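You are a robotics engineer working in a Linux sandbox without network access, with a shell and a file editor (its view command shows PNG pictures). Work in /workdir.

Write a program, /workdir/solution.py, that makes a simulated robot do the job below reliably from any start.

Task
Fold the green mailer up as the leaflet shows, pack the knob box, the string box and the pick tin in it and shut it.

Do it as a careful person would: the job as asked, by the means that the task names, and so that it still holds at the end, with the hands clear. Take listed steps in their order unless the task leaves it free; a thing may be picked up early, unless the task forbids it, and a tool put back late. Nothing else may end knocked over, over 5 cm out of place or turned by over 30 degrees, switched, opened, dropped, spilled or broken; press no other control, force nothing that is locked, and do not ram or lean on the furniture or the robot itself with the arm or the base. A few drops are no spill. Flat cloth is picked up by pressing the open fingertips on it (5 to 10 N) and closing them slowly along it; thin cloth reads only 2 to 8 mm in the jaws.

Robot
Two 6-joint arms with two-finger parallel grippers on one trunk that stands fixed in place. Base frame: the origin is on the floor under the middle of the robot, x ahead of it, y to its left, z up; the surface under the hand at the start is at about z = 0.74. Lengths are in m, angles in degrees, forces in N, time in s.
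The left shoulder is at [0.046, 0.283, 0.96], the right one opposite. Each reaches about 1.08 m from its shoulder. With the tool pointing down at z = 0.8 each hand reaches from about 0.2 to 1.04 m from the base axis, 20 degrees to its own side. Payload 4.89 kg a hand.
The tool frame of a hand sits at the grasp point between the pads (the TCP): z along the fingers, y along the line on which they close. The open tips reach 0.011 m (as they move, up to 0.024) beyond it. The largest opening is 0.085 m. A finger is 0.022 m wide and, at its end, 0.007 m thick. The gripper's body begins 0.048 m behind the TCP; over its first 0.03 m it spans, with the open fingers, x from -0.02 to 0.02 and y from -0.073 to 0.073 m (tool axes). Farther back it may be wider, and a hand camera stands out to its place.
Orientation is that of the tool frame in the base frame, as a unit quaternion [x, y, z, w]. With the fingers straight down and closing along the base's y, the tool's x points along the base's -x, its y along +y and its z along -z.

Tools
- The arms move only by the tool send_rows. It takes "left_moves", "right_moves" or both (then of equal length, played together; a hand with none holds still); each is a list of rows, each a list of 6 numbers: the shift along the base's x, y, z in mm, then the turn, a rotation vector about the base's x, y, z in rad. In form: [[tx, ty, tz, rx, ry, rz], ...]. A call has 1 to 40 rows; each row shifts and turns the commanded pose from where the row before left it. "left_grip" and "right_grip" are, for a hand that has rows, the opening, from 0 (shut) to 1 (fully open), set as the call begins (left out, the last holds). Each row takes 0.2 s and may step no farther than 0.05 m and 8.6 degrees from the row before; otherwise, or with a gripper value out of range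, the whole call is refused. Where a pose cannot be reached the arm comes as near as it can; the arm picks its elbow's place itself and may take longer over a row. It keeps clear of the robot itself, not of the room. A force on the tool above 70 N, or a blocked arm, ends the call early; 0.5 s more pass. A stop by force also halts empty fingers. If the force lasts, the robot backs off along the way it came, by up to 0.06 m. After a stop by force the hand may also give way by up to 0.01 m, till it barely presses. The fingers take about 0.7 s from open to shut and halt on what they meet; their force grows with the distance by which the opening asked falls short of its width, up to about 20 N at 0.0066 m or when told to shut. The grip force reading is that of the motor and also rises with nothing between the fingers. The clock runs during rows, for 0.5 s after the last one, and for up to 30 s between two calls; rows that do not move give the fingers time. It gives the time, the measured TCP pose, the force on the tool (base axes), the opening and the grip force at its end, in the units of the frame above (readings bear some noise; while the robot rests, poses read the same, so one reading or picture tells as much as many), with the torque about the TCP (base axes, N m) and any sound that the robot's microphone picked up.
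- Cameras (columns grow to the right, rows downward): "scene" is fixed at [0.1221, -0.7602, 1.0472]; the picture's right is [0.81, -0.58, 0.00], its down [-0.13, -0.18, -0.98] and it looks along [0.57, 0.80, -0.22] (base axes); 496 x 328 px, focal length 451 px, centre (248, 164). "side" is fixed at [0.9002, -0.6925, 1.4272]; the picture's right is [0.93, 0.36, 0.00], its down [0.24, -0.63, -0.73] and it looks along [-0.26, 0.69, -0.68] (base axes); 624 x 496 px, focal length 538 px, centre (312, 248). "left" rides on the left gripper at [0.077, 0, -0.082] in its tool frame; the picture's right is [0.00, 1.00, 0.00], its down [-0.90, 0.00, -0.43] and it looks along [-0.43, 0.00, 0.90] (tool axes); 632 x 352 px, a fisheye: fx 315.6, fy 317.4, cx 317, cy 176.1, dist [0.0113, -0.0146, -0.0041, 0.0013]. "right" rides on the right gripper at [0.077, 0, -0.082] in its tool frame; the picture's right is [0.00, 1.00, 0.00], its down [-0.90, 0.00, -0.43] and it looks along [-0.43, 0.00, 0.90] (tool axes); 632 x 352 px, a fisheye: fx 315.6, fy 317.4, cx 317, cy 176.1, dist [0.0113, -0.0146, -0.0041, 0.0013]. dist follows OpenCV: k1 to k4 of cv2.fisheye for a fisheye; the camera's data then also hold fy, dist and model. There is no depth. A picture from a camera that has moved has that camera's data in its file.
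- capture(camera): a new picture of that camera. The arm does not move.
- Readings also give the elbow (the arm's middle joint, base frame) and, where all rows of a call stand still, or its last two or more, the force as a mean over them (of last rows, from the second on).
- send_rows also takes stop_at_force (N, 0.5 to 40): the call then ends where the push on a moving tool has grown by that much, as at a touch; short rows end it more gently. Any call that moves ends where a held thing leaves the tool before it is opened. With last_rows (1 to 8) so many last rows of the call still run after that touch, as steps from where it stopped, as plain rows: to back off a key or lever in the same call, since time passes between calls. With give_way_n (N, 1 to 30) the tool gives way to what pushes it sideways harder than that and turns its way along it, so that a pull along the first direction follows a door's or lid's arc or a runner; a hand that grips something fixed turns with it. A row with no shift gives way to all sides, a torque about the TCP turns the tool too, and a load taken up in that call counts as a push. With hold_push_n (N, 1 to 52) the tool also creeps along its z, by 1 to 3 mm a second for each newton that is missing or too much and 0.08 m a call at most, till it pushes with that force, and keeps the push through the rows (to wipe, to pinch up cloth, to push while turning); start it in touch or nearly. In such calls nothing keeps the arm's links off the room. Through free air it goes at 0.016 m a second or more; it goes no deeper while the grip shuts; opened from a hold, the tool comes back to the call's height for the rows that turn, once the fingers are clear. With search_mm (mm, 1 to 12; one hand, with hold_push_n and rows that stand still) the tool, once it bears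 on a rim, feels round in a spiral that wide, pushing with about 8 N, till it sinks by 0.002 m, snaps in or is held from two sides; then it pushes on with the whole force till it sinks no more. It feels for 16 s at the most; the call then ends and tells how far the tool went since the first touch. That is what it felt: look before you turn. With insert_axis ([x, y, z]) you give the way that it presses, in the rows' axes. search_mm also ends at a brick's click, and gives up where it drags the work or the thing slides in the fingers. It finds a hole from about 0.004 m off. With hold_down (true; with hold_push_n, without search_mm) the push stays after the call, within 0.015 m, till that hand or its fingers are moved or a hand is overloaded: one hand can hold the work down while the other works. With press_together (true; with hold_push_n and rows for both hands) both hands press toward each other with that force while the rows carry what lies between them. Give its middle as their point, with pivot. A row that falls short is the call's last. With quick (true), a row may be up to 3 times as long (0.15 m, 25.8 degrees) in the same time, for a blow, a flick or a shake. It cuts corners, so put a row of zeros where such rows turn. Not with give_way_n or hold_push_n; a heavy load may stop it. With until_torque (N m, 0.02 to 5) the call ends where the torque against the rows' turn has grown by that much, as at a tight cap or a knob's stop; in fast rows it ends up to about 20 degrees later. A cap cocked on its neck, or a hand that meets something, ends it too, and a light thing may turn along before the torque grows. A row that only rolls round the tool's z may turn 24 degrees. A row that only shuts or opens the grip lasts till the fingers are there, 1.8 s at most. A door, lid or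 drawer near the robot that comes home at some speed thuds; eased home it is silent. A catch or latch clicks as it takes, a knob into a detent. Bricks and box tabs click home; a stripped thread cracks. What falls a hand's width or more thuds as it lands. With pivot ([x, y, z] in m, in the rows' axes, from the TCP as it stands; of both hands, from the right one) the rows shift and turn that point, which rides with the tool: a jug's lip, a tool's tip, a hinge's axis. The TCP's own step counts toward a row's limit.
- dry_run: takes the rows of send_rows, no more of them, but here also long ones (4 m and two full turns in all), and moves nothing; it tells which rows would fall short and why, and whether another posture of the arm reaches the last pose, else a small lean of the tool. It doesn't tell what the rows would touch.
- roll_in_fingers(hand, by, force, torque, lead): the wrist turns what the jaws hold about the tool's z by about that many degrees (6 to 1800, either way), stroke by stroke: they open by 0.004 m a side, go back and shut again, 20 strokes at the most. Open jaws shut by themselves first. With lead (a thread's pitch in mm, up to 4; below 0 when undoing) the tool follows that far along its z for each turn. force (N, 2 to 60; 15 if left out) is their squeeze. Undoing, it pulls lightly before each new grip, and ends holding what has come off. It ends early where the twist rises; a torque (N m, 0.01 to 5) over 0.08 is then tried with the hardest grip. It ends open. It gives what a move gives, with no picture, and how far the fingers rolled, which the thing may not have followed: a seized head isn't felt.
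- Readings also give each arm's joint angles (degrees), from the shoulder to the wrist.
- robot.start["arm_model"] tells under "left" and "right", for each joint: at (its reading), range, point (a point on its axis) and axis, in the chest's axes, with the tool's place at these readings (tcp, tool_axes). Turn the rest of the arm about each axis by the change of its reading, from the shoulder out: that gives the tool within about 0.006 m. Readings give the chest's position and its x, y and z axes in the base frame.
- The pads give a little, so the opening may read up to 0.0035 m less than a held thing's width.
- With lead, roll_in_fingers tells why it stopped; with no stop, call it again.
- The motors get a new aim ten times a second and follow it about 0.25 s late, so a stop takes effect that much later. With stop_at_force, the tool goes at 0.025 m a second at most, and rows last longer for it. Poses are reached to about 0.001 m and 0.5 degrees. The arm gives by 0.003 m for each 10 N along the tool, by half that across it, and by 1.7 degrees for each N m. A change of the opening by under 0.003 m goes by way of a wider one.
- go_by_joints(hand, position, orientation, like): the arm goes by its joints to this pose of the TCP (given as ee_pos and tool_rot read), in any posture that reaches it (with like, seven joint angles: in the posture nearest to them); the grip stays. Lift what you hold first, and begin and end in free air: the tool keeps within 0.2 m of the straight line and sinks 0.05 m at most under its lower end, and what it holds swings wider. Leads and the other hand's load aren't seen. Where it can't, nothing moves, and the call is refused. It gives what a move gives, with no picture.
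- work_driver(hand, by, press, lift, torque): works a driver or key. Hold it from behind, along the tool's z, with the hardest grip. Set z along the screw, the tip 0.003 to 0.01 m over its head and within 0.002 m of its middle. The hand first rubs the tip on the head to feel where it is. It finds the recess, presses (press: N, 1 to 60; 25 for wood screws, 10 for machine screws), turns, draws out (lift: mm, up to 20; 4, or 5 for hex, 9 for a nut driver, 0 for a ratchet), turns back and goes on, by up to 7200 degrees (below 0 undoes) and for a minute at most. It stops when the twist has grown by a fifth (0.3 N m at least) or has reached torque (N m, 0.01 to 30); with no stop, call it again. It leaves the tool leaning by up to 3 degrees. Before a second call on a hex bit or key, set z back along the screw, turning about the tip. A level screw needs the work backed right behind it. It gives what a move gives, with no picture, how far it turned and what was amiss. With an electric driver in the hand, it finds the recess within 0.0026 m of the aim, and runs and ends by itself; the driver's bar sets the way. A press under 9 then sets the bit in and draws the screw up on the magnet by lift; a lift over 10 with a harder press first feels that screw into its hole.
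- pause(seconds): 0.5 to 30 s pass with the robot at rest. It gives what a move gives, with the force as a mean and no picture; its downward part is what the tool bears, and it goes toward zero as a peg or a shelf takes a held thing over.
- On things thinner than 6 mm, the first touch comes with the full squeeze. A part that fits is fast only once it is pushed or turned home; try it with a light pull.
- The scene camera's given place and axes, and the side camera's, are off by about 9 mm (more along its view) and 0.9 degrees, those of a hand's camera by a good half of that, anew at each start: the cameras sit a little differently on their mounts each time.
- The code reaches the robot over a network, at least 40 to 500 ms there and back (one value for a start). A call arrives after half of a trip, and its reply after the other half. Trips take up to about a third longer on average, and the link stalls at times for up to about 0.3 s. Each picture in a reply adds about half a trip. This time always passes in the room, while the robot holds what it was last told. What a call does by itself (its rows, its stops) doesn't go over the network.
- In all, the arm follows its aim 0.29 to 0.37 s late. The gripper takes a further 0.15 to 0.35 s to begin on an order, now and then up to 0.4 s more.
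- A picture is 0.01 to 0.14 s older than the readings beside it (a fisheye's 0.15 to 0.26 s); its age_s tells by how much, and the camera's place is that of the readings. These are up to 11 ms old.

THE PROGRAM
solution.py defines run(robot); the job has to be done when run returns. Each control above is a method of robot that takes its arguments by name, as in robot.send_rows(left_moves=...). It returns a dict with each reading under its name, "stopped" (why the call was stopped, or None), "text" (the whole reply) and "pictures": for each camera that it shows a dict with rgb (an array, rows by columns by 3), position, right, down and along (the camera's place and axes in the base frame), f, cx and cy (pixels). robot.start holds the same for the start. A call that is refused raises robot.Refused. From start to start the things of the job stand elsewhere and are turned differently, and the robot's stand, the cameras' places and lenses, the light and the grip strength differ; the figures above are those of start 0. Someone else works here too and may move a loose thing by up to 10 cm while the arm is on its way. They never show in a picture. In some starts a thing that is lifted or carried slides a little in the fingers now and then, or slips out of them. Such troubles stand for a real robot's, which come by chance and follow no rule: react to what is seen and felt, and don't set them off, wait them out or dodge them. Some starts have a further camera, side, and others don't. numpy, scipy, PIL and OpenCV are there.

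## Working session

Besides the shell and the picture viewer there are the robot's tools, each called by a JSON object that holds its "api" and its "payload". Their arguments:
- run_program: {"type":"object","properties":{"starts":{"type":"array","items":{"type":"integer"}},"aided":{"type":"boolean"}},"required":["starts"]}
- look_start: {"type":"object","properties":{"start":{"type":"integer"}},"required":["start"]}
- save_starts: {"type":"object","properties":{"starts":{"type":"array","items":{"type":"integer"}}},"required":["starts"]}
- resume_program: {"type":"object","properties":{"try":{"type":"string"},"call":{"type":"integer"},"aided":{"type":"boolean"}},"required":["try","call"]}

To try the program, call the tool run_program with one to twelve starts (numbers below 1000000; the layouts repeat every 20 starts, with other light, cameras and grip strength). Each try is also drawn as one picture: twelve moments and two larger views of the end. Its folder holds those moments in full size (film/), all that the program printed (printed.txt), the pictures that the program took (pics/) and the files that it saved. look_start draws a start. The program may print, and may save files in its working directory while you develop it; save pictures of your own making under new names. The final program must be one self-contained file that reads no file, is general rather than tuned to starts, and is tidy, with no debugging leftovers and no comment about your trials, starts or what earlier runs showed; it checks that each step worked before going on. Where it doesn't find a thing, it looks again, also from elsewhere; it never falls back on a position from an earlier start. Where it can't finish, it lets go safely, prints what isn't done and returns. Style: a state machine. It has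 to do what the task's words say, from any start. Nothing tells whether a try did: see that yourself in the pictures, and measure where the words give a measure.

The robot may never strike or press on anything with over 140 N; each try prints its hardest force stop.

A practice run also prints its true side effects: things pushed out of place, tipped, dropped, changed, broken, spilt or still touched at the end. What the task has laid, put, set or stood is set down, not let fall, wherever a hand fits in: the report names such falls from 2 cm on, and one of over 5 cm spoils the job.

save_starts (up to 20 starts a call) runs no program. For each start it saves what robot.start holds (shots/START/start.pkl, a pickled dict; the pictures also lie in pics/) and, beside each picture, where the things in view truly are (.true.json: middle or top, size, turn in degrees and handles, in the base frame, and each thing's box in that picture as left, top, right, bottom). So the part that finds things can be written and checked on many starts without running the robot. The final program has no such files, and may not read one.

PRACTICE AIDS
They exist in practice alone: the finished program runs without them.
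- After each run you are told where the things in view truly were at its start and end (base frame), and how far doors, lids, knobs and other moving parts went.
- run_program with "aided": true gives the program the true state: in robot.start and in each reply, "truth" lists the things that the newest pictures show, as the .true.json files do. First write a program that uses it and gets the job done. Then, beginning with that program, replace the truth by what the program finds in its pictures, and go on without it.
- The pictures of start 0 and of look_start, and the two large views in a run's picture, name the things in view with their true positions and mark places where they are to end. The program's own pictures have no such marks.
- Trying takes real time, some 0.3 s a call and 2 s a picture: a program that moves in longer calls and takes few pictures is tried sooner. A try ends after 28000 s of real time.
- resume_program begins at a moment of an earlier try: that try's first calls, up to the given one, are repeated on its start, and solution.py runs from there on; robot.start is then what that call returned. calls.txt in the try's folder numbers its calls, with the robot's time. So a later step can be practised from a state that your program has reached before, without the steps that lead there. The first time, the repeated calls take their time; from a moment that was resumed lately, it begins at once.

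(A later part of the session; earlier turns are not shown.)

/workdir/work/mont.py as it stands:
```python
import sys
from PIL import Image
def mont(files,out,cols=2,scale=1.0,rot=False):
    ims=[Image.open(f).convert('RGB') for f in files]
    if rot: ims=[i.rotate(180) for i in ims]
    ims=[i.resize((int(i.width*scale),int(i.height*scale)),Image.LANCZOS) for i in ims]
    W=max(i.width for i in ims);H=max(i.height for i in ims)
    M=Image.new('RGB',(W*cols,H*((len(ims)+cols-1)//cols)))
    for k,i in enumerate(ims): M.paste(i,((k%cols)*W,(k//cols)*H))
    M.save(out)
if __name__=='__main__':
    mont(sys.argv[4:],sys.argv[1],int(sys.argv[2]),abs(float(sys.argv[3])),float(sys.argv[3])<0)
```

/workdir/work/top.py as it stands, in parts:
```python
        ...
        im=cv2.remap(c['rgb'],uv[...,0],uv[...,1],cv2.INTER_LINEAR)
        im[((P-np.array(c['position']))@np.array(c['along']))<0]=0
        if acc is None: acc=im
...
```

```bash
cd /workdir; ls runs | tail -8; ls runs/036*/pics
```

```text
036_start100
036_start102
036_start105
036_start108
036_start109
036_start112
036_start113
036_start117
runs/036_start100/pics:
000_left.json
000_left.png
000_right.json
000_right.png
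000_scene.json
000_scene.png
000_side.json
000_side.png
003_left.json
003_left.png
004_right.json
004_right.png
007_left.json
007_left.png
008_right.json
008_right.png
010_left.json
010_left.png
012_right.json
012_right.png
034_right.json
034_right.png
036_right.json
036_right.png
039_right.json
039_right.png
043_left.json
043_left.png
045_left.json
045_left.png
048_left.json
048_left.png

runs/036_start102/pics:
000_left.json
000_left.png
000_right.json
000_right.png
000_scene.json
000_scene.png
000_side.json
000_side.png
003_left.json
003_left.png
004_right.json
004_right.png
007_left.json
007_left.png
008_right.json
008_right.png
010_left.json
010_left.png
011_right.json
011_right.png

runs/036_start105/pics:
000_left.json
000_left.png
000_right.json
000_right.png
000_scene.json
000_scene.png
000_side.json
000_side.png
003_left.json
003_left.png
004_right.json
004_right.png
007_left.json
007_left.png
008_right.json
008_right.png
011_left.json
011_left.png
012_right.json
012_right.png
031_right.json
031_right.png
033_right.json
033_right.png
036_right.json
036_right.png
040_left.json
040_left.png
042_left.json
042_left.png
045_left.json
045_left.png

runs/036_start108/pics:
000_left.json
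000_left.png
000_right.json
000_right.png
000_scene.json
000_scene.png
000_side.json
000_side.png
003_left.json
003_left.png
004_right.json
004_right.png
007_left.json
007_left.png
008_right.json
008_right.png
010_left.json
010_left.png
011_right.json
011_right.png
027_right.json
027_right.png
029_right.json
029_right.png
032_right.json
032_right.png
036_left.json
036_left.png
038_left.json
038_left.png
041_left.json
041_left.png

runs/036_start109/pics:
000_left.json
000_left.png
000_right.json
000_right.png
000_scene.json
000_scene.png
000_side.json
000_side.png
003_left.json
003_left.png
004_right.json
004_right.png
007_left.json
007_left.png
008_right.json
008_right.png
010_left.json
010_left.png
011_right.json
011_right.png
035_right.json
035_right.png
037_right.json
037_right.png
040_right.json
040_right.png
044_left.json
044_left.png
046_left.json
046_left.png
049_left.json
049_left.png

runs/036_start112/pics:
000_left.json
000_left.png
000_right.json
000_right.png
000_scene.json
000_scene.png
000_side.json
000_side.png
003_left.json
003_left.png
004_right.json
004_right.png
007_left.json
007_left.png
008_right.json
008_right.png
010_left.json
010_left.png
011_right.json
011_right.png
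034_right.json
034_right.png
036_right.json
036_right.png
039_right.json
039_right.png
043_left.json
043_left.png
045_left.json
045_left.png
048_left.json
048_left.png

runs/036_start113/pics:
000_left.json
000_left.png
000_right.json
000_right.png
000_scene.json
000_scene.png
000_side.json
000_side.png
003_left.json
003_left.png
004_right.json
004_right.png
007_left.json
007_left.png
008_right.json
008_right.png
010_left.json
010_left.png
011_right.json
011_right.png
033_right.json
033_right.png
035_right.json
035_right.png
038_right.json
038_right.png
042_left.json
042_left.png
044_left.json
044_left.png
047_left.json
047_left.png

runs/036_start117/pics:
000_left.json
000_left.png
000_right.json
000_right.png
000_scene.json
000_scene.png
000_side.json
000_side.png
003_left.json
003_left.png
004_right.json
004_right.png
007_left.json
007_left.png
008_right.json
008_right.png
010_left.json
010_left.png
012_right.json
012_right.png
035_right.json
035_right.png
037_right.json
037_right.png
040_right.json
040_right.png
044_left.json
044_left.png
046_left.json
046_left.png
049_left.json
049_left.png
```

```bash
cd /workdir; python work/mont.py work/a.png 3 0.8 $(ls runs/036_start102/pics/0*.png | grep -v /000_) $(ls runs/036_start108/pics/0*.png | grep -v /000_)
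```

```text
(no output)
```

View /workdir/work/a.png

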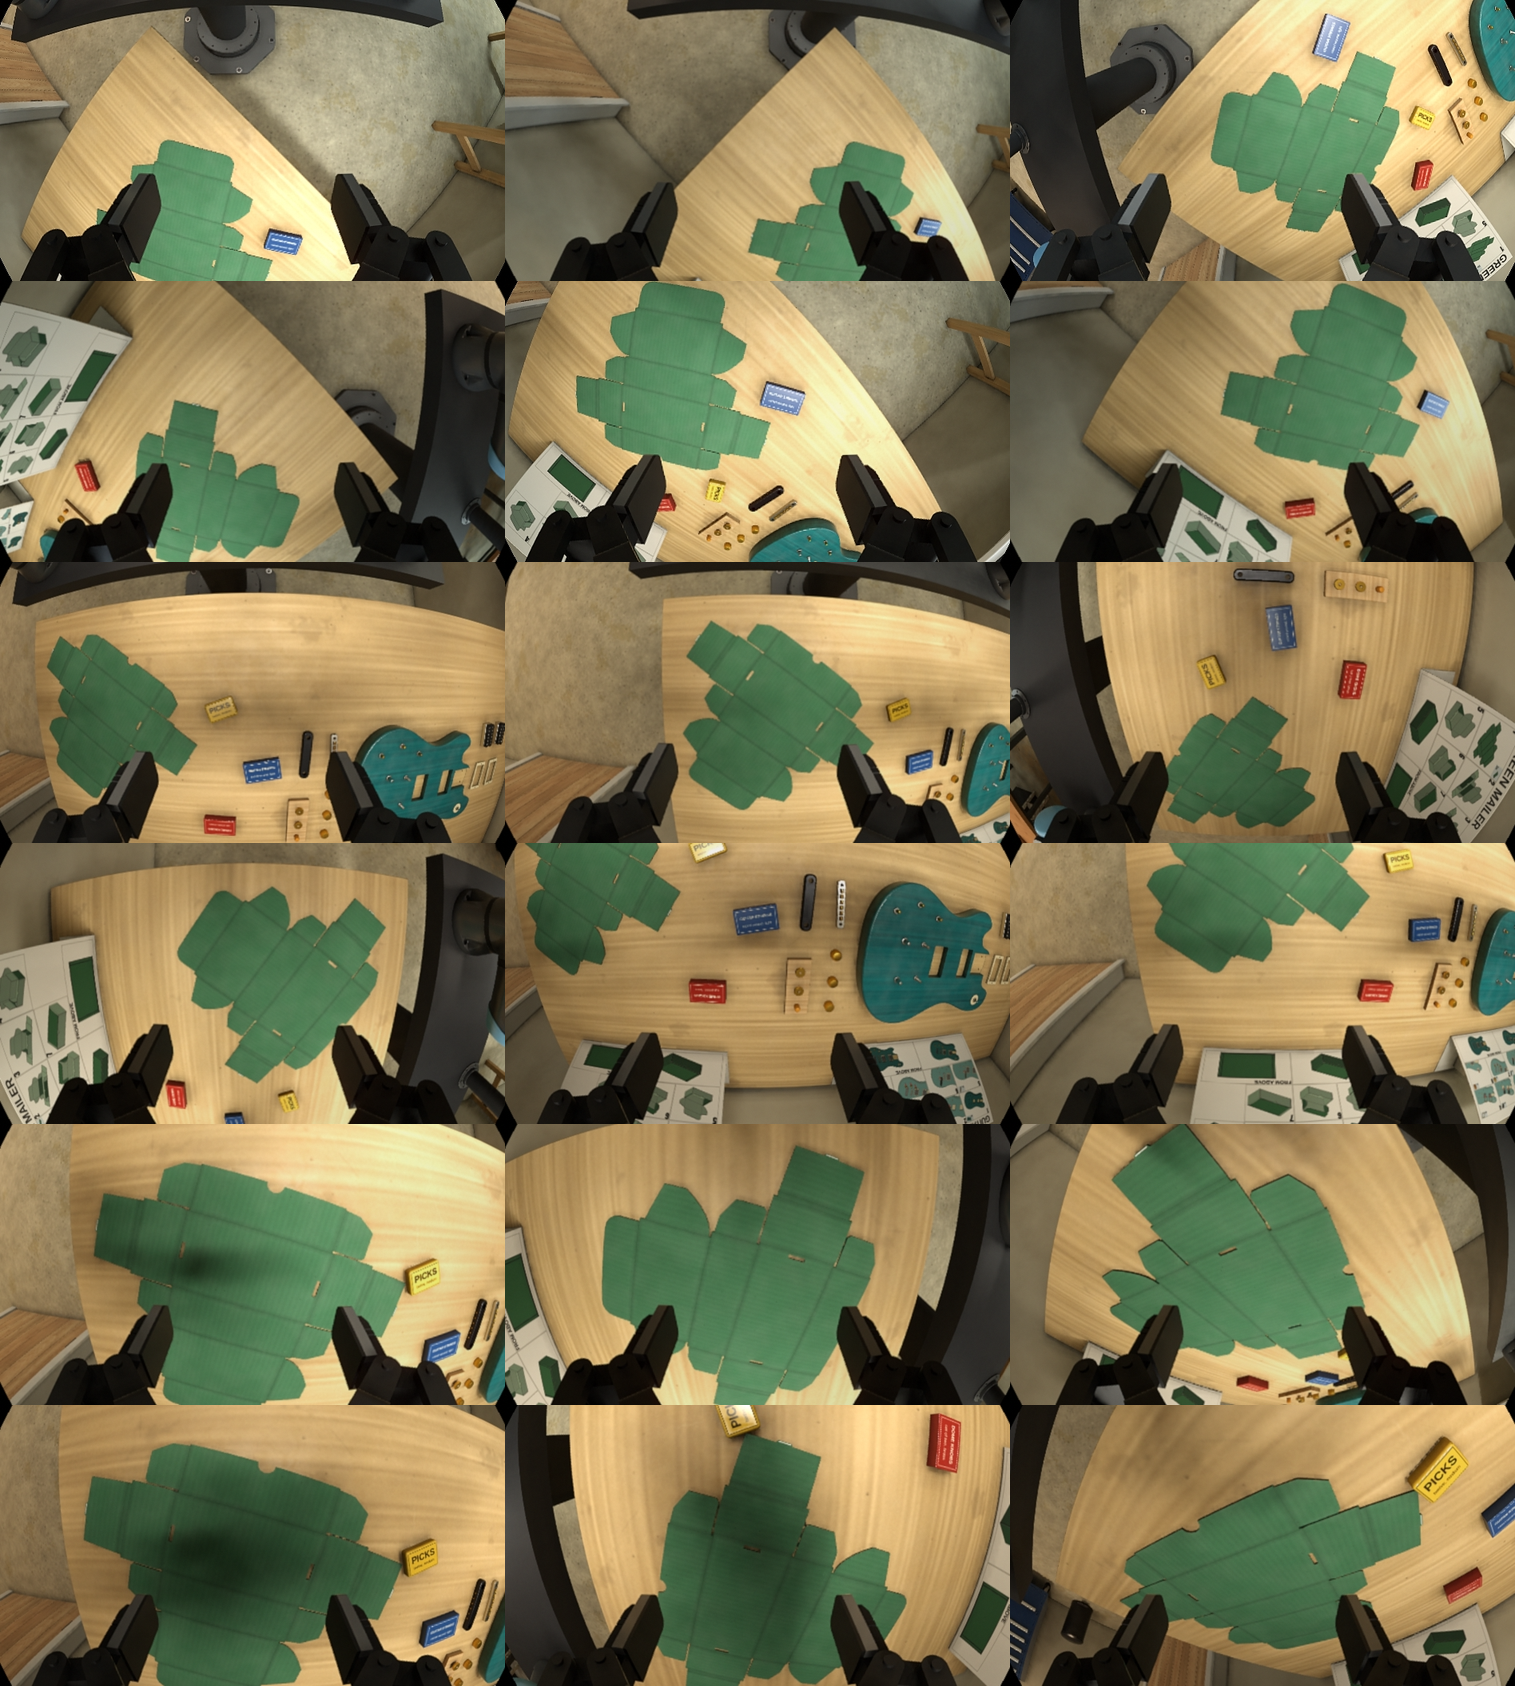

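```bash
mkdir -p /workdir/work/src; cd /workdir/work/src; cat > p0_head.py <<'E'
"""Fold the green mailer, pack the three parts in it and shut it.

Lengths are in mm, angles in degrees and forces in N. "Table" coordinates are the base frame
with z = 0 on the table top. "Mailer" coordinates have their origin under the middle of the
mailer's floor, x along its long side and y toward the lid.
"""
from collections import namedtuple

import cv2
import numpy as np
from scipy import ndimage
from scipy.spatial.transform import Rotation

TABLE_TOP = np.array([0.0, 0.0, 740.0])
HANDS = ("left", "right")


class StepFailed(Exception):
    """A step did not have the effect that it should have had."""


def unit(v):
    v = np.asarray(v, float)
    return v / (np.linalg.norm(v, axis=-1, keepdims=True) + 1e-12)


def heading(angle):
    return np.stack([np.cos(np.radians(angle)), np.sin(np.radians(angle))], -1)


def wrap(angle):
    return (angle + 180) % 360 - 180


def placed(points, pose):
    """Plane points of a frame at pose (x, y, yaw), in the coordinates of that pose."""
    return np.asarray(points, float) @ heading([pose[2], pose[2] + 90]) + pose[:2]


def unplaced(points, pose):
    return (np.asarray(points, float) - pose[:2]) @ heading([pose[2], pose[2] + 90]).T
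E
cat > p1_model.py <<'E'


# ---------------------------------------------------------------- the mailer's shape

CARD = 3.0
Panel = namedtuple("Panel", "name parent hinge outward outline")


def _panels():
    def across(half):
        return half + [(-x, y) for x, y in reversed(half)]

    notch = [(12 * np.cos(a), -111.8 + 12 * np.sin(a)) for a in np.radians([0, 25, 50, 75])]
    panels = [
        Panel("floor", None, None, None, across([(98.3, -51.6), (98.3, 51.6)])),
        Panel("front", "floor", (0, -51.6), (0, -1),
              across(notch[::-1] + [(95, -111.8), (95, -51.6)])),
        Panel("back", "floor", (0, 51.6), (0, 1), across([(95, 51.6), (95, 112.5)])),
        Panel("lid", "back", (0, 112.5), (0, 1), across([(87.1, 112.5), (87.1, 212.3)])),
        Panel("tuck", "lid", (0, 212.3), (0, 1),
              across([(83, 212.3), (83, 250), (81, 258), (75, 264.5), (66, 267)])),
    ]
    ear = [(95, 54), (140, 54), (140, 93), (115, 111), (95, 111)]
    wing = [(87.1, 114.5), (102, 120.5), (119, 132.5), (139, 157.5), (139, 187.5), (87.1, 207.5)]
    for s in (1, -1):
        for name, parent, outline in (
            ("front ear", "front", [(x, -y) for x, y in reversed(ear)]),
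            ("back ear", "back", ear),
            ("wing", "lid", wing),
            ("outer", "floor", [(98.3, -52.5), (159.6, -52.5), (159.6, 52.5), (98.3, 52.5)]),
            ("top", ("outer", s), [(159.6, -49), (166.2, -49), (166.2, 49), (159.6, 49)]),
            ("inner", ("top", s), [(166.2, -49), (226.3, -46), (226.3, 46), (166.2, 49)]),
        ):
            panels.append(Panel((name, s), parent, (s * outline[0][0], 0), (s, 0),
                                [(s * x, y) for x, y in outline][::s]))
    return panels


class Shape:
    """The blank as hinged panels, with points spaced along every panel's edges."""

    CELL, REACH = 0.5, 300

    def __init__(self):
        self.panels = _panels()
        self.index = {p.name: i for i, p in enumerate(self.panels)}
        self.chart = np.full((int(2 * self.REACH / self.CELL),) * 2, 255, np.uint8)
        points, normals, owners = [], [], []
        for i, panel in enumerate(self.panels):
            corners = np.array(panel.outline, float)
            cv2.fillPoly(self.chart, [np.rint((corners + self.REACH) / self.CELL).astype(np.int32)], i)
            for a, b in zip(corners, np.roll(corners, -1, 0)):
                n = max(1, int(np.linalg.norm(b - a) / 6))
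                points += [a + (b - a) * (k + 1) / (n + 1) for k in range(n)]
                normals += [unit([b[1] - a[1], a[0] - b[0]])] * n
                owners += [i] * n
        self.points, self.normals, self.owner = map(np.array, (points, normals, owners))
        self.cut = self.panel_at(self.points + self.normals) == 255

    def panel_at(self, points):
        cell = np.clip(np.rint((points + self.REACH) / self.CELL), 0, len(self.chart) - 1).astype(int)
        return self.chart[cell[..., 1], cell[..., 0]]

    def frames(self, pose, folds):
        """Axes and origin of each panel's middle plane in table coordinates."""
        axes = [Rotation.from_euler("z", pose[2], degrees=True).as_matrix()]
        origins = [np.array([pose[0], pose[1], CARD / 2])]
        for panel in self.panels[1:]:
            k, (ox, oy) = self.index[panel.parent], panel.outward
            turn = cv2.Rodrigues(np.radians(folds.get(panel.name, 0.0)) * np.array([oy, -ox, 0.0]))[0]
            hinge = np.array([*panel.hinge, 0.0])
            origins.append(origins[k] + axes[k] @ (hinge - turn @ hinge))
            axes.append(axes[k] @ turn)
        return np.array(axes), np.array(origins)

    def hits(self, frames, eye, targets):
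        """For each panel and target: the part of the way from the eye at which the ray meets it."""
        axes, origins = frames
        start = np.einsum("pij,pi->pj", axes, eye - origins)[:, None]
        way = (targets - eye) @ axes
        part = -start[..., 2] / np.where(abs(way[..., 2]) < 1e-9, 1e-9, way[..., 2])
        met = self.panel_at(start[..., :2] + part[..., None] * way[..., :2])
        return np.where((met == np.arange(len(axes))[:, None]) & (part > 0), part, np.inf)

    def edges(self, frames, eye):
        """Edge points at which green should end as seen from the eye.

        Gives their panels, their places in those panels' frames and their outward directions.
        """
        axes, origins = frames[0][self.owner], frames[1][self.owner]
        middle = origins + np.einsum("nij,nj->ni", axes[:, :, :2], self.points)
        outward = np.einsum("nij,nj->ni", axes[:, :, :2], self.normals)
        sight = unit(eye - middle)
        face = axes[:, :, 2] * np.sign(np.sum(axes[:, :, 2] * sight, 1))[:, None]
        aside = unit(np.cross(np.cross(face, outward), sight))
        aside *= np.sign(np.sum(aside * outward, 1))[:, None]
        point = middle + CARD / 2 * np.where(self.cut[:, None], face, aside)
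        distance = np.linalg.norm(eye - point, axis=1)
        inside = self.hits(frames, eye, point - 2 * aside)
        inside[self.owner, np.arange(len(point))] = np.inf
        outside = self.hits(frames, eye, point + 5 * aside).min(0)
        in_view = np.minimum(inside.min(0), outside) > 1 - 8 / distance
        cut_shows = self.cut & (CARD * np.sum(outward * sight, 1) / distance > 0.006)
        keep = in_view & (np.isinf(outside) | cut_shows)
        local = np.einsum("nij,ni->nj", axes, point - origins)
        return self.owner[keep], local[keep], aside[keep], np.cross(face, outward)[keep]


SHAPE = Shape()
E
cat > p2_vision.py <<'E'


# ---------------------------------------------------------------- pictures

def sample(image, pixels):
    """Image values at an array of (column, row) places; zero outside the image."""
    flat = np.ascontiguousarray(pixels, np.float32).reshape(len(pixels), -1, 2)
    values = cv2.remap(image, flat, None, cv2.INTER_LINEAR)
    return values.reshape(pixels.shape[:-1] + image.shape[2:])


def disc(size):
    return cv2.getStructuringElement(cv2.MORPH_ELLIPSE, (size, size))


class View:
    """One picture of a hand camera. `mount` corrects the camera's stated place and axes."""

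    def __init__(self, picture, hand, mount):
        self.hand, self.mount = hand, mount
        self.place = np.array(picture["position"]) * 1000 - TABLE_TOP
        self.axes = np.array([picture["right"], picture["down"], picture["along"]], float)
        self.focal = np.array([picture["f"], picture["fy"]])
        self.centre = np.array([picture["cx"], picture["cy"]])
        self.lens = np.r_[picture["dist"][::-1], 1]
        self.rgb = cv2.GaussianBlur(np.asarray(picture["rgb"], np.float32), (0, 0), 0.6)
        r, g, b = cv2.split(self.rgb)
        other = np.maximum(r, b)
        self.green = np.clip(((g - other) / (g + other + 16) - 0.03) / 0.07, 0, 1)
        warm = (r > g) & (g > 1.2 * b) & (r > 90) & (r < 250)
        self.wood = np.median(self.rgb[warm], 0) if warm.any() else np.array([220, 180, 120.0])
        self.card = g - np.float32(self.wood[1] / self.wood[0]) * r
        dark = ((np.maximum(g, other) < 75) & (self.green < 0.3)).astype(np.uint8)
        self.robot = cv2.dilate(cv2.morphologyEx(dark, cv2.MORPH_OPEN, disc(11)), disc(9))
        self.clear = np.pad(1 - self.robot[4:-4, 4:-4], 4).astype(np.float32)

    def eye(self):
        return self.place + self.mount[:3] @ self.axes

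    def project(self, points):
        axes = cv2.Rodrigues(np.radians(self.mount[3:]))[0] @ self.axes
        q = (points - self.eye()) @ axes.T
        angle = np.arctan2(np.hypot(q[..., 0], q[..., 1]), q[..., 2])
        radius = angle * np.polyval(self.lens, np.minimum(angle, 1.4) ** 2)
        return self.centre + self.focal * unit(q[..., :2]) * radius[..., None]

    def mailer_edges(self, frames):
        """Visible edge points: panels, places in them, pixels and outward pixel directions."""
        owner, local, aside, along = SHAPE.edges(frames, self.eye())
        points = on_panels(frames, owner, local)
        pixels = self.project(points)
        normals = unit(self.project(points + along) - pixels)[:, ::-1] * [1, -1]
        normals *= np.sign(np.sum(normals * (self.project(points + aside) - pixels), 1))[:, None]
        keep = sample(self.clear, pixels) > 0.99
        return owner[keep], local[keep], pixels[keep], normals[keep]

    def green_ends(self, pixels, normals, span):
        """How far along each normal the green ends, and whether it does so within the span."""
        steps = np.arange(-span - 2, span + 2.1, 0.5)
        line = pixels[:, None] + normals[:, None] * steps[:, None]
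        card, green, clear = (sample(image, line) for image in (self.card, self.green, self.clear))
        steps = steps[4:-4]
        drop = np.maximum(card[:, 2:-6] - card[:, 6:-2], 0)
        valid = (green[:, :-8] > 0.6) & (green[:, 8:] < 0.5) & (clear[:, 8:] > 0.99)
        merit = drop * valid * np.exp(-(steps / span) ** 2)
        weight = drop ** 2 * (abs(steps - steps[merit.argmax(1), None]) <= 1.5) + 1e-9
        return (weight * steps).sum(1) / weight.sum(1), merit.max(1) > 1.5


def on_panels(frames, owner, local):
    return frames[1][owner] + np.einsum("nij,nj->ni", frames[0][owner], local)


# ---------------------------------------------------------------- seeing the mailer

class Mailer:
    """Where the mailer is believed to be and how far each crease is folded."""

    def __init__(self, pose):
        self.pose = np.array(pose, float)
        self.folds = {}

    def frames(self):
        return SHAPE.frames(self.pose, self.folds)

    def fit(self, views, folds=(), mounts=(), spans=(12, 7, 4, 2.5, 2.5)):
        """Move the belief onto the edges in the views; gives the share of edges that were found.

        `folds` names the creases, and `mounts` the camera corrections, that are adjusted too.
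        """
        def read():
            return np.concatenate([self.pose, [self.folds.get(n, 0.0) for n in folds], *mounts])

        def write(values):
            self.pose = values[:3].copy()
            self.folds.update(zip(folds, values[3:]))
            for k, mount in enumerate(mounts):
                mount[:] = values[3 + len(folds) + 6 * k:][:6]

        def misses(values, matches):
            write(values)
            frames = self.frames()
            return np.concatenate([np.sum((v.project(on_panels(frames, o, p)) - seen) * n, 1)
                                   for v, o, p, seen, n in matches])

        prior = values = read()
        spread = np.array([15, 15, 8] + [3] * len(folds) + [2, 2, 2, 0.3, 0.3, 0.3] * len(mounts))
        for span in spans:
            frames, matches, expected = self.frames(), [], 0
            for view in views:
                owner, local, pixels, normals = view.mailer_edges(frames)
                if len(owner):
                    shift, ok = view.green_ends(pixels, normals, span)
                    seen = pixels + normals * shift[:, None]
                    matches.append((view, owner[ok], local[ok], seen[ok], normals[ok]))
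                    expected += len(owner)
            if sum(len(m[1]) for m in matches) < 25:
                write(prior)
                return 0.0
            miss = misses(values, matches)
            slopes = np.array([(misses(values + d, matches) - miss) / 0.02
                               for d in 0.02 * np.eye(len(values))]).T
            step = np.zeros(len(values))
            for scale in np.geomspace(span, max(span / 8, 0.5), 6):
                weighted = slopes.T / (1 + ((miss + slopes @ step) / scale) ** 2)
                step = -np.linalg.solve(weighted @ slopes + np.diag(spread ** -2.0),
                                        weighted @ miss + (values - prior) / spread ** 2)
            values = values + step
            miss = misses(values, matches)
        return np.sum(abs(miss) < 1.5) / expected

    def agreement(self, views, panels=None):
        """How well the believed edges (of some panels) lie on borders of green: sum and count."""
        frames, total, count = self.frames(), 0.0, 0
        for view in views:
            owner, _, pixels, normals = view.mailer_edges(frames)
            keep = np.isin(owner, [SHAPE.index[name] for name in panels or SHAPE.index])
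            if keep.any():
                shift, ok = view.green_ends(pixels[keep], normals[keep], 2.5)
                total += np.sum(ok * np.exp(-(shift / 2.5) ** 2))
                count += keep.sum()
        return total, count

    def measure(self, views, name, low, high, panels=None):
        """Find a crease's angle by trying all; gives it and the share of its edges found."""
        results = []
        for angle in np.arange(low, high + 1, 2.0):
            self.folds[name] = angle
            total, count = self.agreement(views, panels or [name])
            results.append((total - 0.3 * count, angle, total / max(count, 8)))
        _, self.folds[name], share = max(results)
        return self.folds[name], share
E
cat > p3_table.py <<'E'


# ---------------------------------------------------------------- seeing the table

class Plan:
    """A top view of the table, put together from several views."""

    CELL, CORNER, SIZE = 4.0, np.array([80.0, -720.0]), (280, 340)

    def __init__(self, views):
        self.views = views
        self.grid = self.CORNER + self.CELL * np.dstack(np.meshgrid(*map(np.arange, self.SIZE)))

    def layers(self, images, height=0.0):
        """Each view's image laid on the plane at that height, and where that view is clear."""
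        points = np.dstack([self.grid, np.full(self.grid.shape[:2], height)])
        pixels = [view.project(points) for view in self.views]
        return (np.array([sample(np.float32(image), p) for image, p in zip(images, pixels)]),
                np.array([sample(view.clear, p) > 0.99 for view, p in zip(self.views, pixels)]))

    def share(self, masks, height=0.0):
        values, clear = self.layers(masks, height)
        return np.float32((values * clear).sum(0) / np.maximum(clear.sum(0), 1))

    def at(self, image, points):
        return sample(image, (points - self.CORNER) / self.CELL)

    def find_blank(self):
        """Pose of the flat blank and how well its outline covers the green there (0 to 1)."""
        green = 2 * self.share([view.green for view in self.views], CARD) - 1
        reach = int(SHAPE.REACH / self.CELL)
        offsets = self.CELL * np.dstack(np.meshgrid(*[np.arange(-reach, reach + 1)] * 2))
        results = []
        for yaw in range(-180, 180, 3):
            inside = SHAPE.panel_at(unplaced(offsets, (0, 0, yaw))) != 255
            match = cv2.filter2D(green, -1, np.float32(inside / inside.sum()))
            _, best, _, (column, row) = cv2.minMaxLoc(match)
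            results.append((best, *self.grid[row, column], yaw))
        best = max(results)
        return np.array(best[1:]), best[0]
E
cat > ../tv.py <<'E'
import glob,json,time,sys,numpy as np,cv2
from PIL import Image
np.set_printoptions(precision=1,suppress=True,linewidth=200)
for f in sorted(glob.glob('/workdir/work/src/p[0-4]*.py')): exec(compile(open(f).read(),f,'exec'))
def pic(f):
    d=json.load(open(f.replace('.png','.json'))); d['rgb']=np.array(Image.open(f).convert('RGB')); return d
def load(fs,mounts): return [View(pic(f),h,mounts[h]) for f in fs for h in HANDS if f.endswith(h+'.png')]
def files(run): return [f for f in sorted(glob.glob(f'/workdir/runs/{run}/pics/*.png'),key=lambda f:int(f.split('/')[-1].split('_')[0])) if '/000_' not in f and f.endswith(('left.png','right.png'))]
def draw(v,m,k=2):
    im=cv2.resize(v.rgb.clip(0,255).astype(np.uint8),None,fx=k,fy=k,interpolation=cv2.INTER_CUBIC)
    o,l,p,n=v.mailer_edges(m.frames())
    if len(o):
        s,ok=v.green_ends(p,n,2.5)
        for q,a,b in zip(p,s,ok): cv2.circle(im,tuple(np.rint((q+.5)*k-.5).astype(int)),1,(255,255,255) if b and abs(a)<1.5 else (255,0,255),-1)
    return im
def save(ims,cols=2,out='/workdir/work/a.png'):
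    ims=list(ims)+[np.zeros_like(ims[0])]*(-len(ims)%cols)
    Image.fromarray(np.vstack([np.hstack(ims[i:i+cols]) for i in range(0,len(ims),cols)])).save(out)
E
cat > ../t1.py <<'E'
exec(open('/workdir/work/tv.py').read())
T={100:((695,-131,134),(523,-105,-176)),102:((721,-76,75),None),105:((509,-44,-144),(446,-125,-117)),108:((444,-223,-126),(451,-215,-106)),109:((539,-170,50),(464,-205,-3)),112:((691,-154,108),(531,-27,148)),113:((719,-35,131),(497,26,-153)),117:((486,-126,13),(409,-161,-33))}
import pickle; out={}
for s,(a,b) in T.items():
    M={h:np.zeros(6) for h in HANDS}; V=load(files(f'036_start{s}'),M); t=time.time()
    p,q=Plan(V[:6]).find_blank(); m=Mailer(p); t1=time.time()-t; sh=m.fit(V[:6],mounts=list(M.values()))
    print(s,p-a,round(q,2),m.pose-a,round(sh,2),M['left'],M['right'],round(t1,1),round(time.time()-t,1))
    if b:
        m=Mailer(np.array(b)+[4,-4,2]); sh=m.fit(V[6:]); p=m.pose-b; sh=m.fit(V[6:],mounts=list(M.values())); print('       ',p,'    ',m.pose-b,round(sh,2),M['left'],M['right'])
        out[s]=(m.pose,M)
pickle.dump(out,open('/workdir/work/cal.pkl','wb'))
E
python ../t1.py; cat /workdir/runs/036_start100/pics/003_left.json
```

```text
100 [-7. -1.  1.] 0.88 [-0.3  0.4 -0.1] 0.99 [-1.1  1.2 -1.5  0.3 -0.5 -0.2] [-0.4  3.2 -3.6  0.2 -0.  -0.5] 0.8 1.0
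        [-0.4  0.5  0.2]      [-0.9  0.   0.5] 0.95 [-4.4 -0.6  0.2  0.4 -0.7  0.1] [-1.1  3.8 -2.2  0.1 -0.  -0.4]
102 [-5. -4.  0.] 0.86 [1.6 1.  0. ] 1.0 [ 3.8  4.5 -0.3  0.6 -0.6  0.1] [ 0.8  1.3 -7.9  0.1 -0.2 -0.1] 0.9 1.0
105 [-1.  0.  0.] 0.91 [0.5 1.5 0.4] 0.99 [ 0.1  0.3  0.9  0.  -0.1  0.6] [-1.9 -2.4 -2.  -0.1 -0.2 -0.2] 0.9 1.0
        [-0.3  0.8  0.5]      [-0.4  0.5  0.4] 0.9 [-1.3  2.1  2.  -0.1 -0.2  0.5] [-1.  -2.8 -2.1 -0.1 -0.1 -0.3]
108 [-4. -5.  0.] 0.85 [-1.2  0.5  0.4] 0.99 [ 5.7 -2.7 -2.7  0.6 -0.4 -0.2] [ -0.8   1.5 -10.9   0.3  -0.1   0.4] 0.9 1.1
        [-1.  -0.1 -0.3]      [-1.  -0.  -0.3] 0.91 [ 5.2 -3.2 -1.   0.7 -0.5 -0.3] [ 0.   0.5 -9.6  0.5  0.   0.4]
109 [ -3. -10.  -2.] 0.88 [-1.6 -1.3 -0.4] 0.98 [ 3.2  0.1  6.3 -0.5 -0.1  0.1] [-1.5 -0.9 -7.7  0.1 -0.4 -0. ] 0.8 1.0
        [-1.8 -1.1 -0. ]      [-2.  -0.7 -0. ] 0.93 [ 4.  -0.7  9.1 -0.4 -0.   0.2] [ 1.2 -3.8 -7.4  0.4 -0.2 -0.1]
112 [1. 2. 0.] 0.89 [-0.3  0.5  0.3] 0.98 [ 0.9 -1.5 -6.6  0.1  0.4 -0.4] [ 2.3  3.1  7.5 -0.  -0.1 -0.3] 0.8 1.0
        [-0.1  0.9 -0.3]      [-0.9  0.9 -0. ] 0.91 [ 0.1 -1.8 -6.7  0.1  0.3 -0.2] [ 2.2  2.7  9.  -0.  -0.1 -0.1]
113 [ 1. -1.  1.] 0.9 [ 1.6 -1.4  0.3] 0.97 [ 4.9  0.2 -0.3 -0.4  0.5  0.2] [-5.   1.6 -5.4 -0.2 -0.2 -0.2] 0.9 1.0
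        [-0.1 -1.5 -0.4]      [ 0.4 -1.1 -0.5] 0.93 [ 6.  -0.7  1.2 -0.3  0.6  0.2] [-6.5  2.5 -4.1 -0.3 -0.4 -0.3]
117 [ 2.  2. -1.] 0.88 [ 0.8  0.6 -0.1] 0.98 [-1.6  1.9 -2.   0.3  0.2  0.5] [ 0.7 -3.1 -1.4 -0.2  0.1 -0.1] 0.9 1.1
        [1.3 0.4 0.5]      [ 1.  -0.4  0.6] 0.92 [-4.9  2.8 -1.3  0.2 -0.1  0.6] [ 1.3 -3.9 -0.4 -0.2  0.2 -0.1]
{"position": [0.3751, 0.098, 1.2495], "right": [0.0, 1.0, 0.0039], "down": [0.9915, -0.0005, 0.1304], "along": [0.1304, 0.0039, -0.9914], "f": 315.6, "cx": 317.0, "cy": 176.1, "fy": 317.4, "dist": [0.0113, -0.0146, -0.0041, 0.0013], "model": "fisheye", "age_s": 0.194}
```

```bash
cd /workdir/work; cat > t2.py <<'E'
exec(open('/workdir/work/tv.py').read())
import pickle; C=pickle.load(open('cal.pkl','rb'))
K=4.0; xs=np.arange(-20,240,1/K); ys=np.arange(-120,275,1/K); G=np.dstack(np.meshgrid(xs,ys)); acc=0; wt=0
for s,(pose,M) in C.items():
    for v in load(files(f'036_start{s}'),M)[6:]:
        for sg in (1,-1):
            P=np.dstack([placed(G*[sg,1],pose),np.full(G.shape[:2],3.)]); px=v.project(P); d=v.eye()-P; r=np.linalg.norm(d,axis=-1)
            w=(sample(v.clear,px)>.99)*(d[...,2]/r)**30/r**2
            acc=acc+sample(v.rgb,px)*w[...,None]; wt=wt+w
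im=(acc/wt[...,None]).clip(0,255).astype(np.uint8)
for x in range(0,240,10): im[::8,int((x+20)*K)]=(0,0,255) if x%50==0 else (255,255,255)
for y in range(-120,275,10): im[int((y+120)*K),::8]=(0,0,255) if y%50==0 else (255,255,255)
for p in SHAPE.panels: cv2.polylines(im,[np.rint((np.array(p.outline)+[20,120])*K).astype(np.int32)],True,(255,0,0),1)
Image.fromarray(im.transpose(1,0,2)).save('a.png')
E
python t2.py
```

```text
(no output)
```

View /workdir/work/a.png

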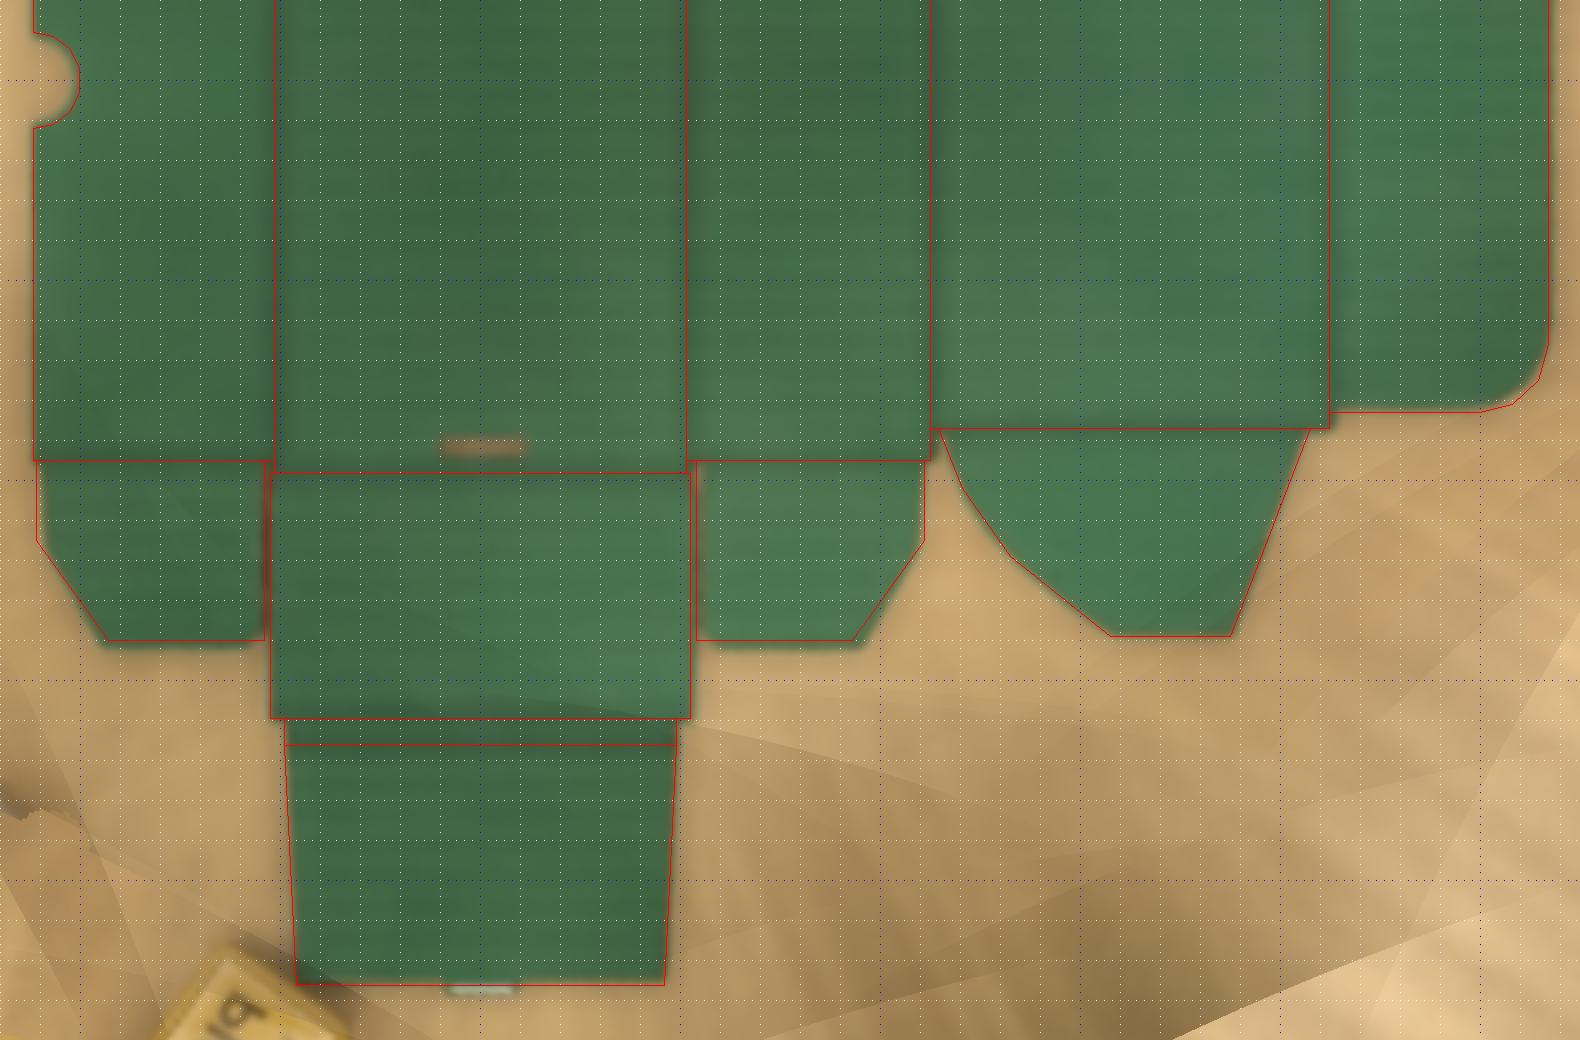

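```bash
cd /workdir/work; python - <<'E'
s=open('src/p1_model.py').read()
s=s.replace("ear = [(95, 54), (140, 54), (140, 93), (115, 111), (95, 111)]","ear = [(95, 53.7), (141.7, 56), (141.7, 94.7), (117, 109.3), (95, 110.2)]")
s=s.replace('[(x, -y) for x, y in reversed(ear)]','[(x, -y + 0.7 * (y > 90)) for x, y in reversed(ear)]')
s=s.replace("(83, 212.3), (83, 250), (81, 258), (75, 264.5), (66, 267)","(83, 212.3), (83, 247), (80.3, 257), (73, 264.3), (63, 267)")
open('src/p1_model.py','w').write(s)
E
cat > t3.py <<'E'
exec(open('/workdir/work/tv.py').read())
import pickle,collections; C=pickle.load(open('cal.pkl','rb')); A=collections.defaultdict(list)
for s,(pose,M) in C.items():
    m=Mailer(pose); fr=m.frames()
    for v in load(files(f'036_start{s}'),M)[6:]:
        o,l,p,n=v.mailer_edges(fr)
        if not len(o): continue
        sh,ok=v.green_ends(p,n,3.5)
        for oi,li,pi,ni,si in zip(o[ok],l[ok],p[ok],n[ok],sh[ok]):
            c=np.array(SHAPE.panels[oi].outline); d=np.roll(c,-1,0)-c; t=((li[:2]-c)*d).sum(1)/(d*d).sum(1); k=np.argmin(np.linalg.norm(c+d*t.clip(0,1)[:,None]-li[:2],axis=1))
            nn=unit([d[k,1],-d[k,0],0]); g=(v.project(on_panels(fr,[oi],(li+nn)[None]))[0]-pi)@ni
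            a,b=c[k],c[k]+d[k]; tt=t[k]
            if (a+b)[0]<-1: a,b,tt=b*[-1,1],a*[-1,1],1-tt
            if g>.6: A[(tuple(a.round(1)),tuple(b.round(1)))].append((tt,si/g))
for k,v in sorted(A.items()):
    v=np.array(v)
    if len(v)>30: print(np.array(k).ravel(),len(v),f"{np.median(v[v[:,0]<=.5,1]):.2f} {np.median(v[v[:,0]>=.5,1]):.2f} sd {v[:,1].std():.2f}")
E
python t1.py >/dev/null; python t3.py
```

```text
[   3.1 -100.2    7.7 -102.6] 62 1.02 0.99 sd 0.30
[   7.7 -102.6   10.9 -106.7] 62 0.90 0.85 sd 0.33
[  10.9 -106.7   12.  -111.8] 63 0.65 0.71 sd 0.42
[  12.  -111.8   95.  -111.8] 698 0.06 0.06 sd 0.27
[ 63. 267. -63. 267.] 427 0.25 0.31 sd 0.31
[ 73.  264.3  63.  267. ] 39 0.02 0.09 sd 0.31
[ 80.3 257.   73.  264.3] 40 -0.65 -0.39 sd 0.39
[ 83.  212.3  83.  247. ] 275 -0.71 -0.70 sd 0.38
[ 83.  247.   80.3 257. ] 52 -0.69 -0.65 sd 0.39
[ 87.1 112.5  87.1 212.3] 55 2.25 -0.53 sd 1.05
[ 87.1 114.5 102.  120.5] 71 -0.90 0.12 sd 0.49
[  95.  -109.5  117.  -108.6] 139 0.11 0.05 sd 0.29
[ 98.3 -52.5 159.6 -52.5] 157 -0.21 -0.12 sd 0.39
[102.  120.5 119.  132.5] 195 0.73 0.65 sd 0.44
[ 117.  -108.6  141.7  -94. ] 168 0.11 0.16 sd 0.29
[117.  109.3  95.  110.2] 191 0.11 0.18 sd 0.36
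[119.  132.5 139.  157.5] 310 0.39 0.08 sd 0.41
[139.  157.5 139.  187.5] 252 -0.09 -0.10 sd 0.38
[139.  187.5  87.1 207.5] 387 -0.07 -0.64 sd 0.41
[141.7 -94.  141.7 -56. ] 290 0.43 0.49 sd 0.42
[141.7  56.  141.7  94.7] 370 0.26 0.35 sd 0.46
[141.7  94.7 117.  109.3] 248 0.20 0.14 sd 0.37
[159.6 -49.  166.2 -49. ] 48 -0.82 -0.77 sd 0.46
[159.6  52.5  98.3  52.5] 175 0.57 nan sd 0.34
[166.2 -49.  226.3 -46. ] 426 -0.76 -0.76 sd 0.38
[166.2  49.  159.6  49. ] 53 -0.11 -0.11 sd 0.36
[226.3 -46.  226.3  46. ] 420 -0.68 -0.74 sd 1.11
[226.3  46.  166.2  49. ] 436 -0.08 -0.05 sd 0.41
numpy/_core/fromnumeric.py:3860: RuntimeWarning: Mean of empty slice.
  return _methods._mean(a, axis=axis, dtype=dtype,
numpy/_core/_methods.py:144: RuntimeWarning: invalid value encountered in scalar divide
  ret = ret.dtype.type(ret / rcount)
```

```bash
cd /workdir/work; python - <<'E'
s=open('src/p1_model.py').read()
s=s.replace("ear = [(95, 53.7), (141.7, 56), (141.7, 94.7), (117, 109.3), (95, 110.2)]","ear = [(95, 53.7), (142, 56), (142, 94.4), (117, 109), (95, 110)]")
s=s.replace('[(x, -y + 0.7 * (y > 90)) for x, y in reversed(ear)]','[(x, -y) for x, y in reversed(ear)]')
s=s.replace("(83, 212.3), (83, 247), (80.3, 257), (73, 264.3), (63, 267)","(82.3, 212.3), (82.3, 247), (79.7, 256.5), (73, 264), (63, 267)")
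s=s.replace("(12 * np.cos(a), -111.8 + 12 * np.sin(a))","(11.2 * np.cos(a), -112.2 + 11.2 * np.sin(a))").replace("(95, -111.8)","(95, -112.2)")
s=s.replace("[(159.6, -49), (166.2, -49), (166.2, 49), (159.6, 49)]","[(159.6, -48.6), (166.2, -48.6), (166.2, 48.6), (159.6, 48.6)]")
s=s.replace("[(166.2, -49), (226.3, -46), (226.3, 46), (166.2, 49)]","[(166.2, -48.6), (225.6, -45.6), (225.6, 45.6), (166.2, 48.6)]")
s=s.replace("[(87.1, 114.5), (102, 120.5), (119, 132.5), (139, 157.5), (139, 187.5), (87.1, 207.5)]","[(87.1, 115.5), (102, 119.4), (119, 131.3), (139, 157.2), (139, 187.3), (87.1, 206.2)]")
open('src/p1_model.py','w').write(s)
E
python t1.py | cut -c1-60
cat > t4.py <<'E'
exec(open('/workdir/work/tv.py').read())
ims=[]
for s in (100,102,105,108,109,112,113,117):
    M={h:np.zeros(6) for h in HANDS}; V=load(files(f'036_start{s}'),M)[:6]; P=Plan(V); m=Mailer(P.find_blank()[0]); m.fit(V,mounts=list(M.values()))
    L,c=P.layers([v.rgb for v in V]); L[~c]=np.nan
    import warnings; warnings.simplefilter('ignore')
    ims.append(cv2.resize(np.nan_to_num(np.nanmedian(L,0)).astype(np.uint8).transpose(1,0,2)[::-1,::-1],None,fx=1.3,fy=1.3))
save(ims,4)
E
python t4.py
```

```text
100 [-7. -1.  1.] 0.89 [-0.4  0.2 -0.1] 0.99 [-1.3  0.2 -1. 
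        [-0.2  0.3  0.2]      [-0.8 -0.2  0.4] 0.96 [-3.9 -0
102 [-5. -4.  0.] 0.87 [1.4 1.2 0. ] 1.0 [ 3.6  4.6 -0.2  0.
105 [-1.  0.  0.] 0.92 [0.8 1.1 0.4] 0.99 [ 0.5  0.9  1.2  0
        [0.1 0.7 0.4]      [-0.3  0.2  0.4] 0.93 [-0.7  2.2 
108 [-4. -5.  0.] 0.86 [-1.2  0.4  0.4] 0.99 [ 6.9 -2.4 -1.7
        [-0.7  0.1 -0.4]      [-0.8  0.1 -0.5] 0.96 [ 6.3 -3
109 [ 1. -6.  1.] 0.89 [-1.9 -1.  -0.4] 0.98 [ 4.3  0.2  7.2
        [-1.8 -0.4 -0.1]      [-2.1 -0.3 -0.1] 0.96 [ 4.4 -0
112 [1. 2. 0.] 0.89 [-0.7  0.4  0.3] 0.98 [ 1.8 -2.6 -6.1  0
        [-0.3  0.8 -0.3]      [-1.   0.3 -0.1] 0.93 [-0.4 -2
113 [ 1. -1.  1.] 0.9 [ 1.5 -1.5  0.3] 0.98 [ 5.8  0.1  0.2 
        [ 0.3 -1.6 -0.4]      [ 0.4 -1.6 -0.4] 0.96 [ 6.1 -0
117 [ 2.  6. -1.] 0.88 [ 0.6  0.9 -0.1] 0.98 [-2.2  1.8 -1.9
        [1.4 0.7 0.5]      [1.2 0.1 0.6] 0.95 [-5.   2.6 -1.
```

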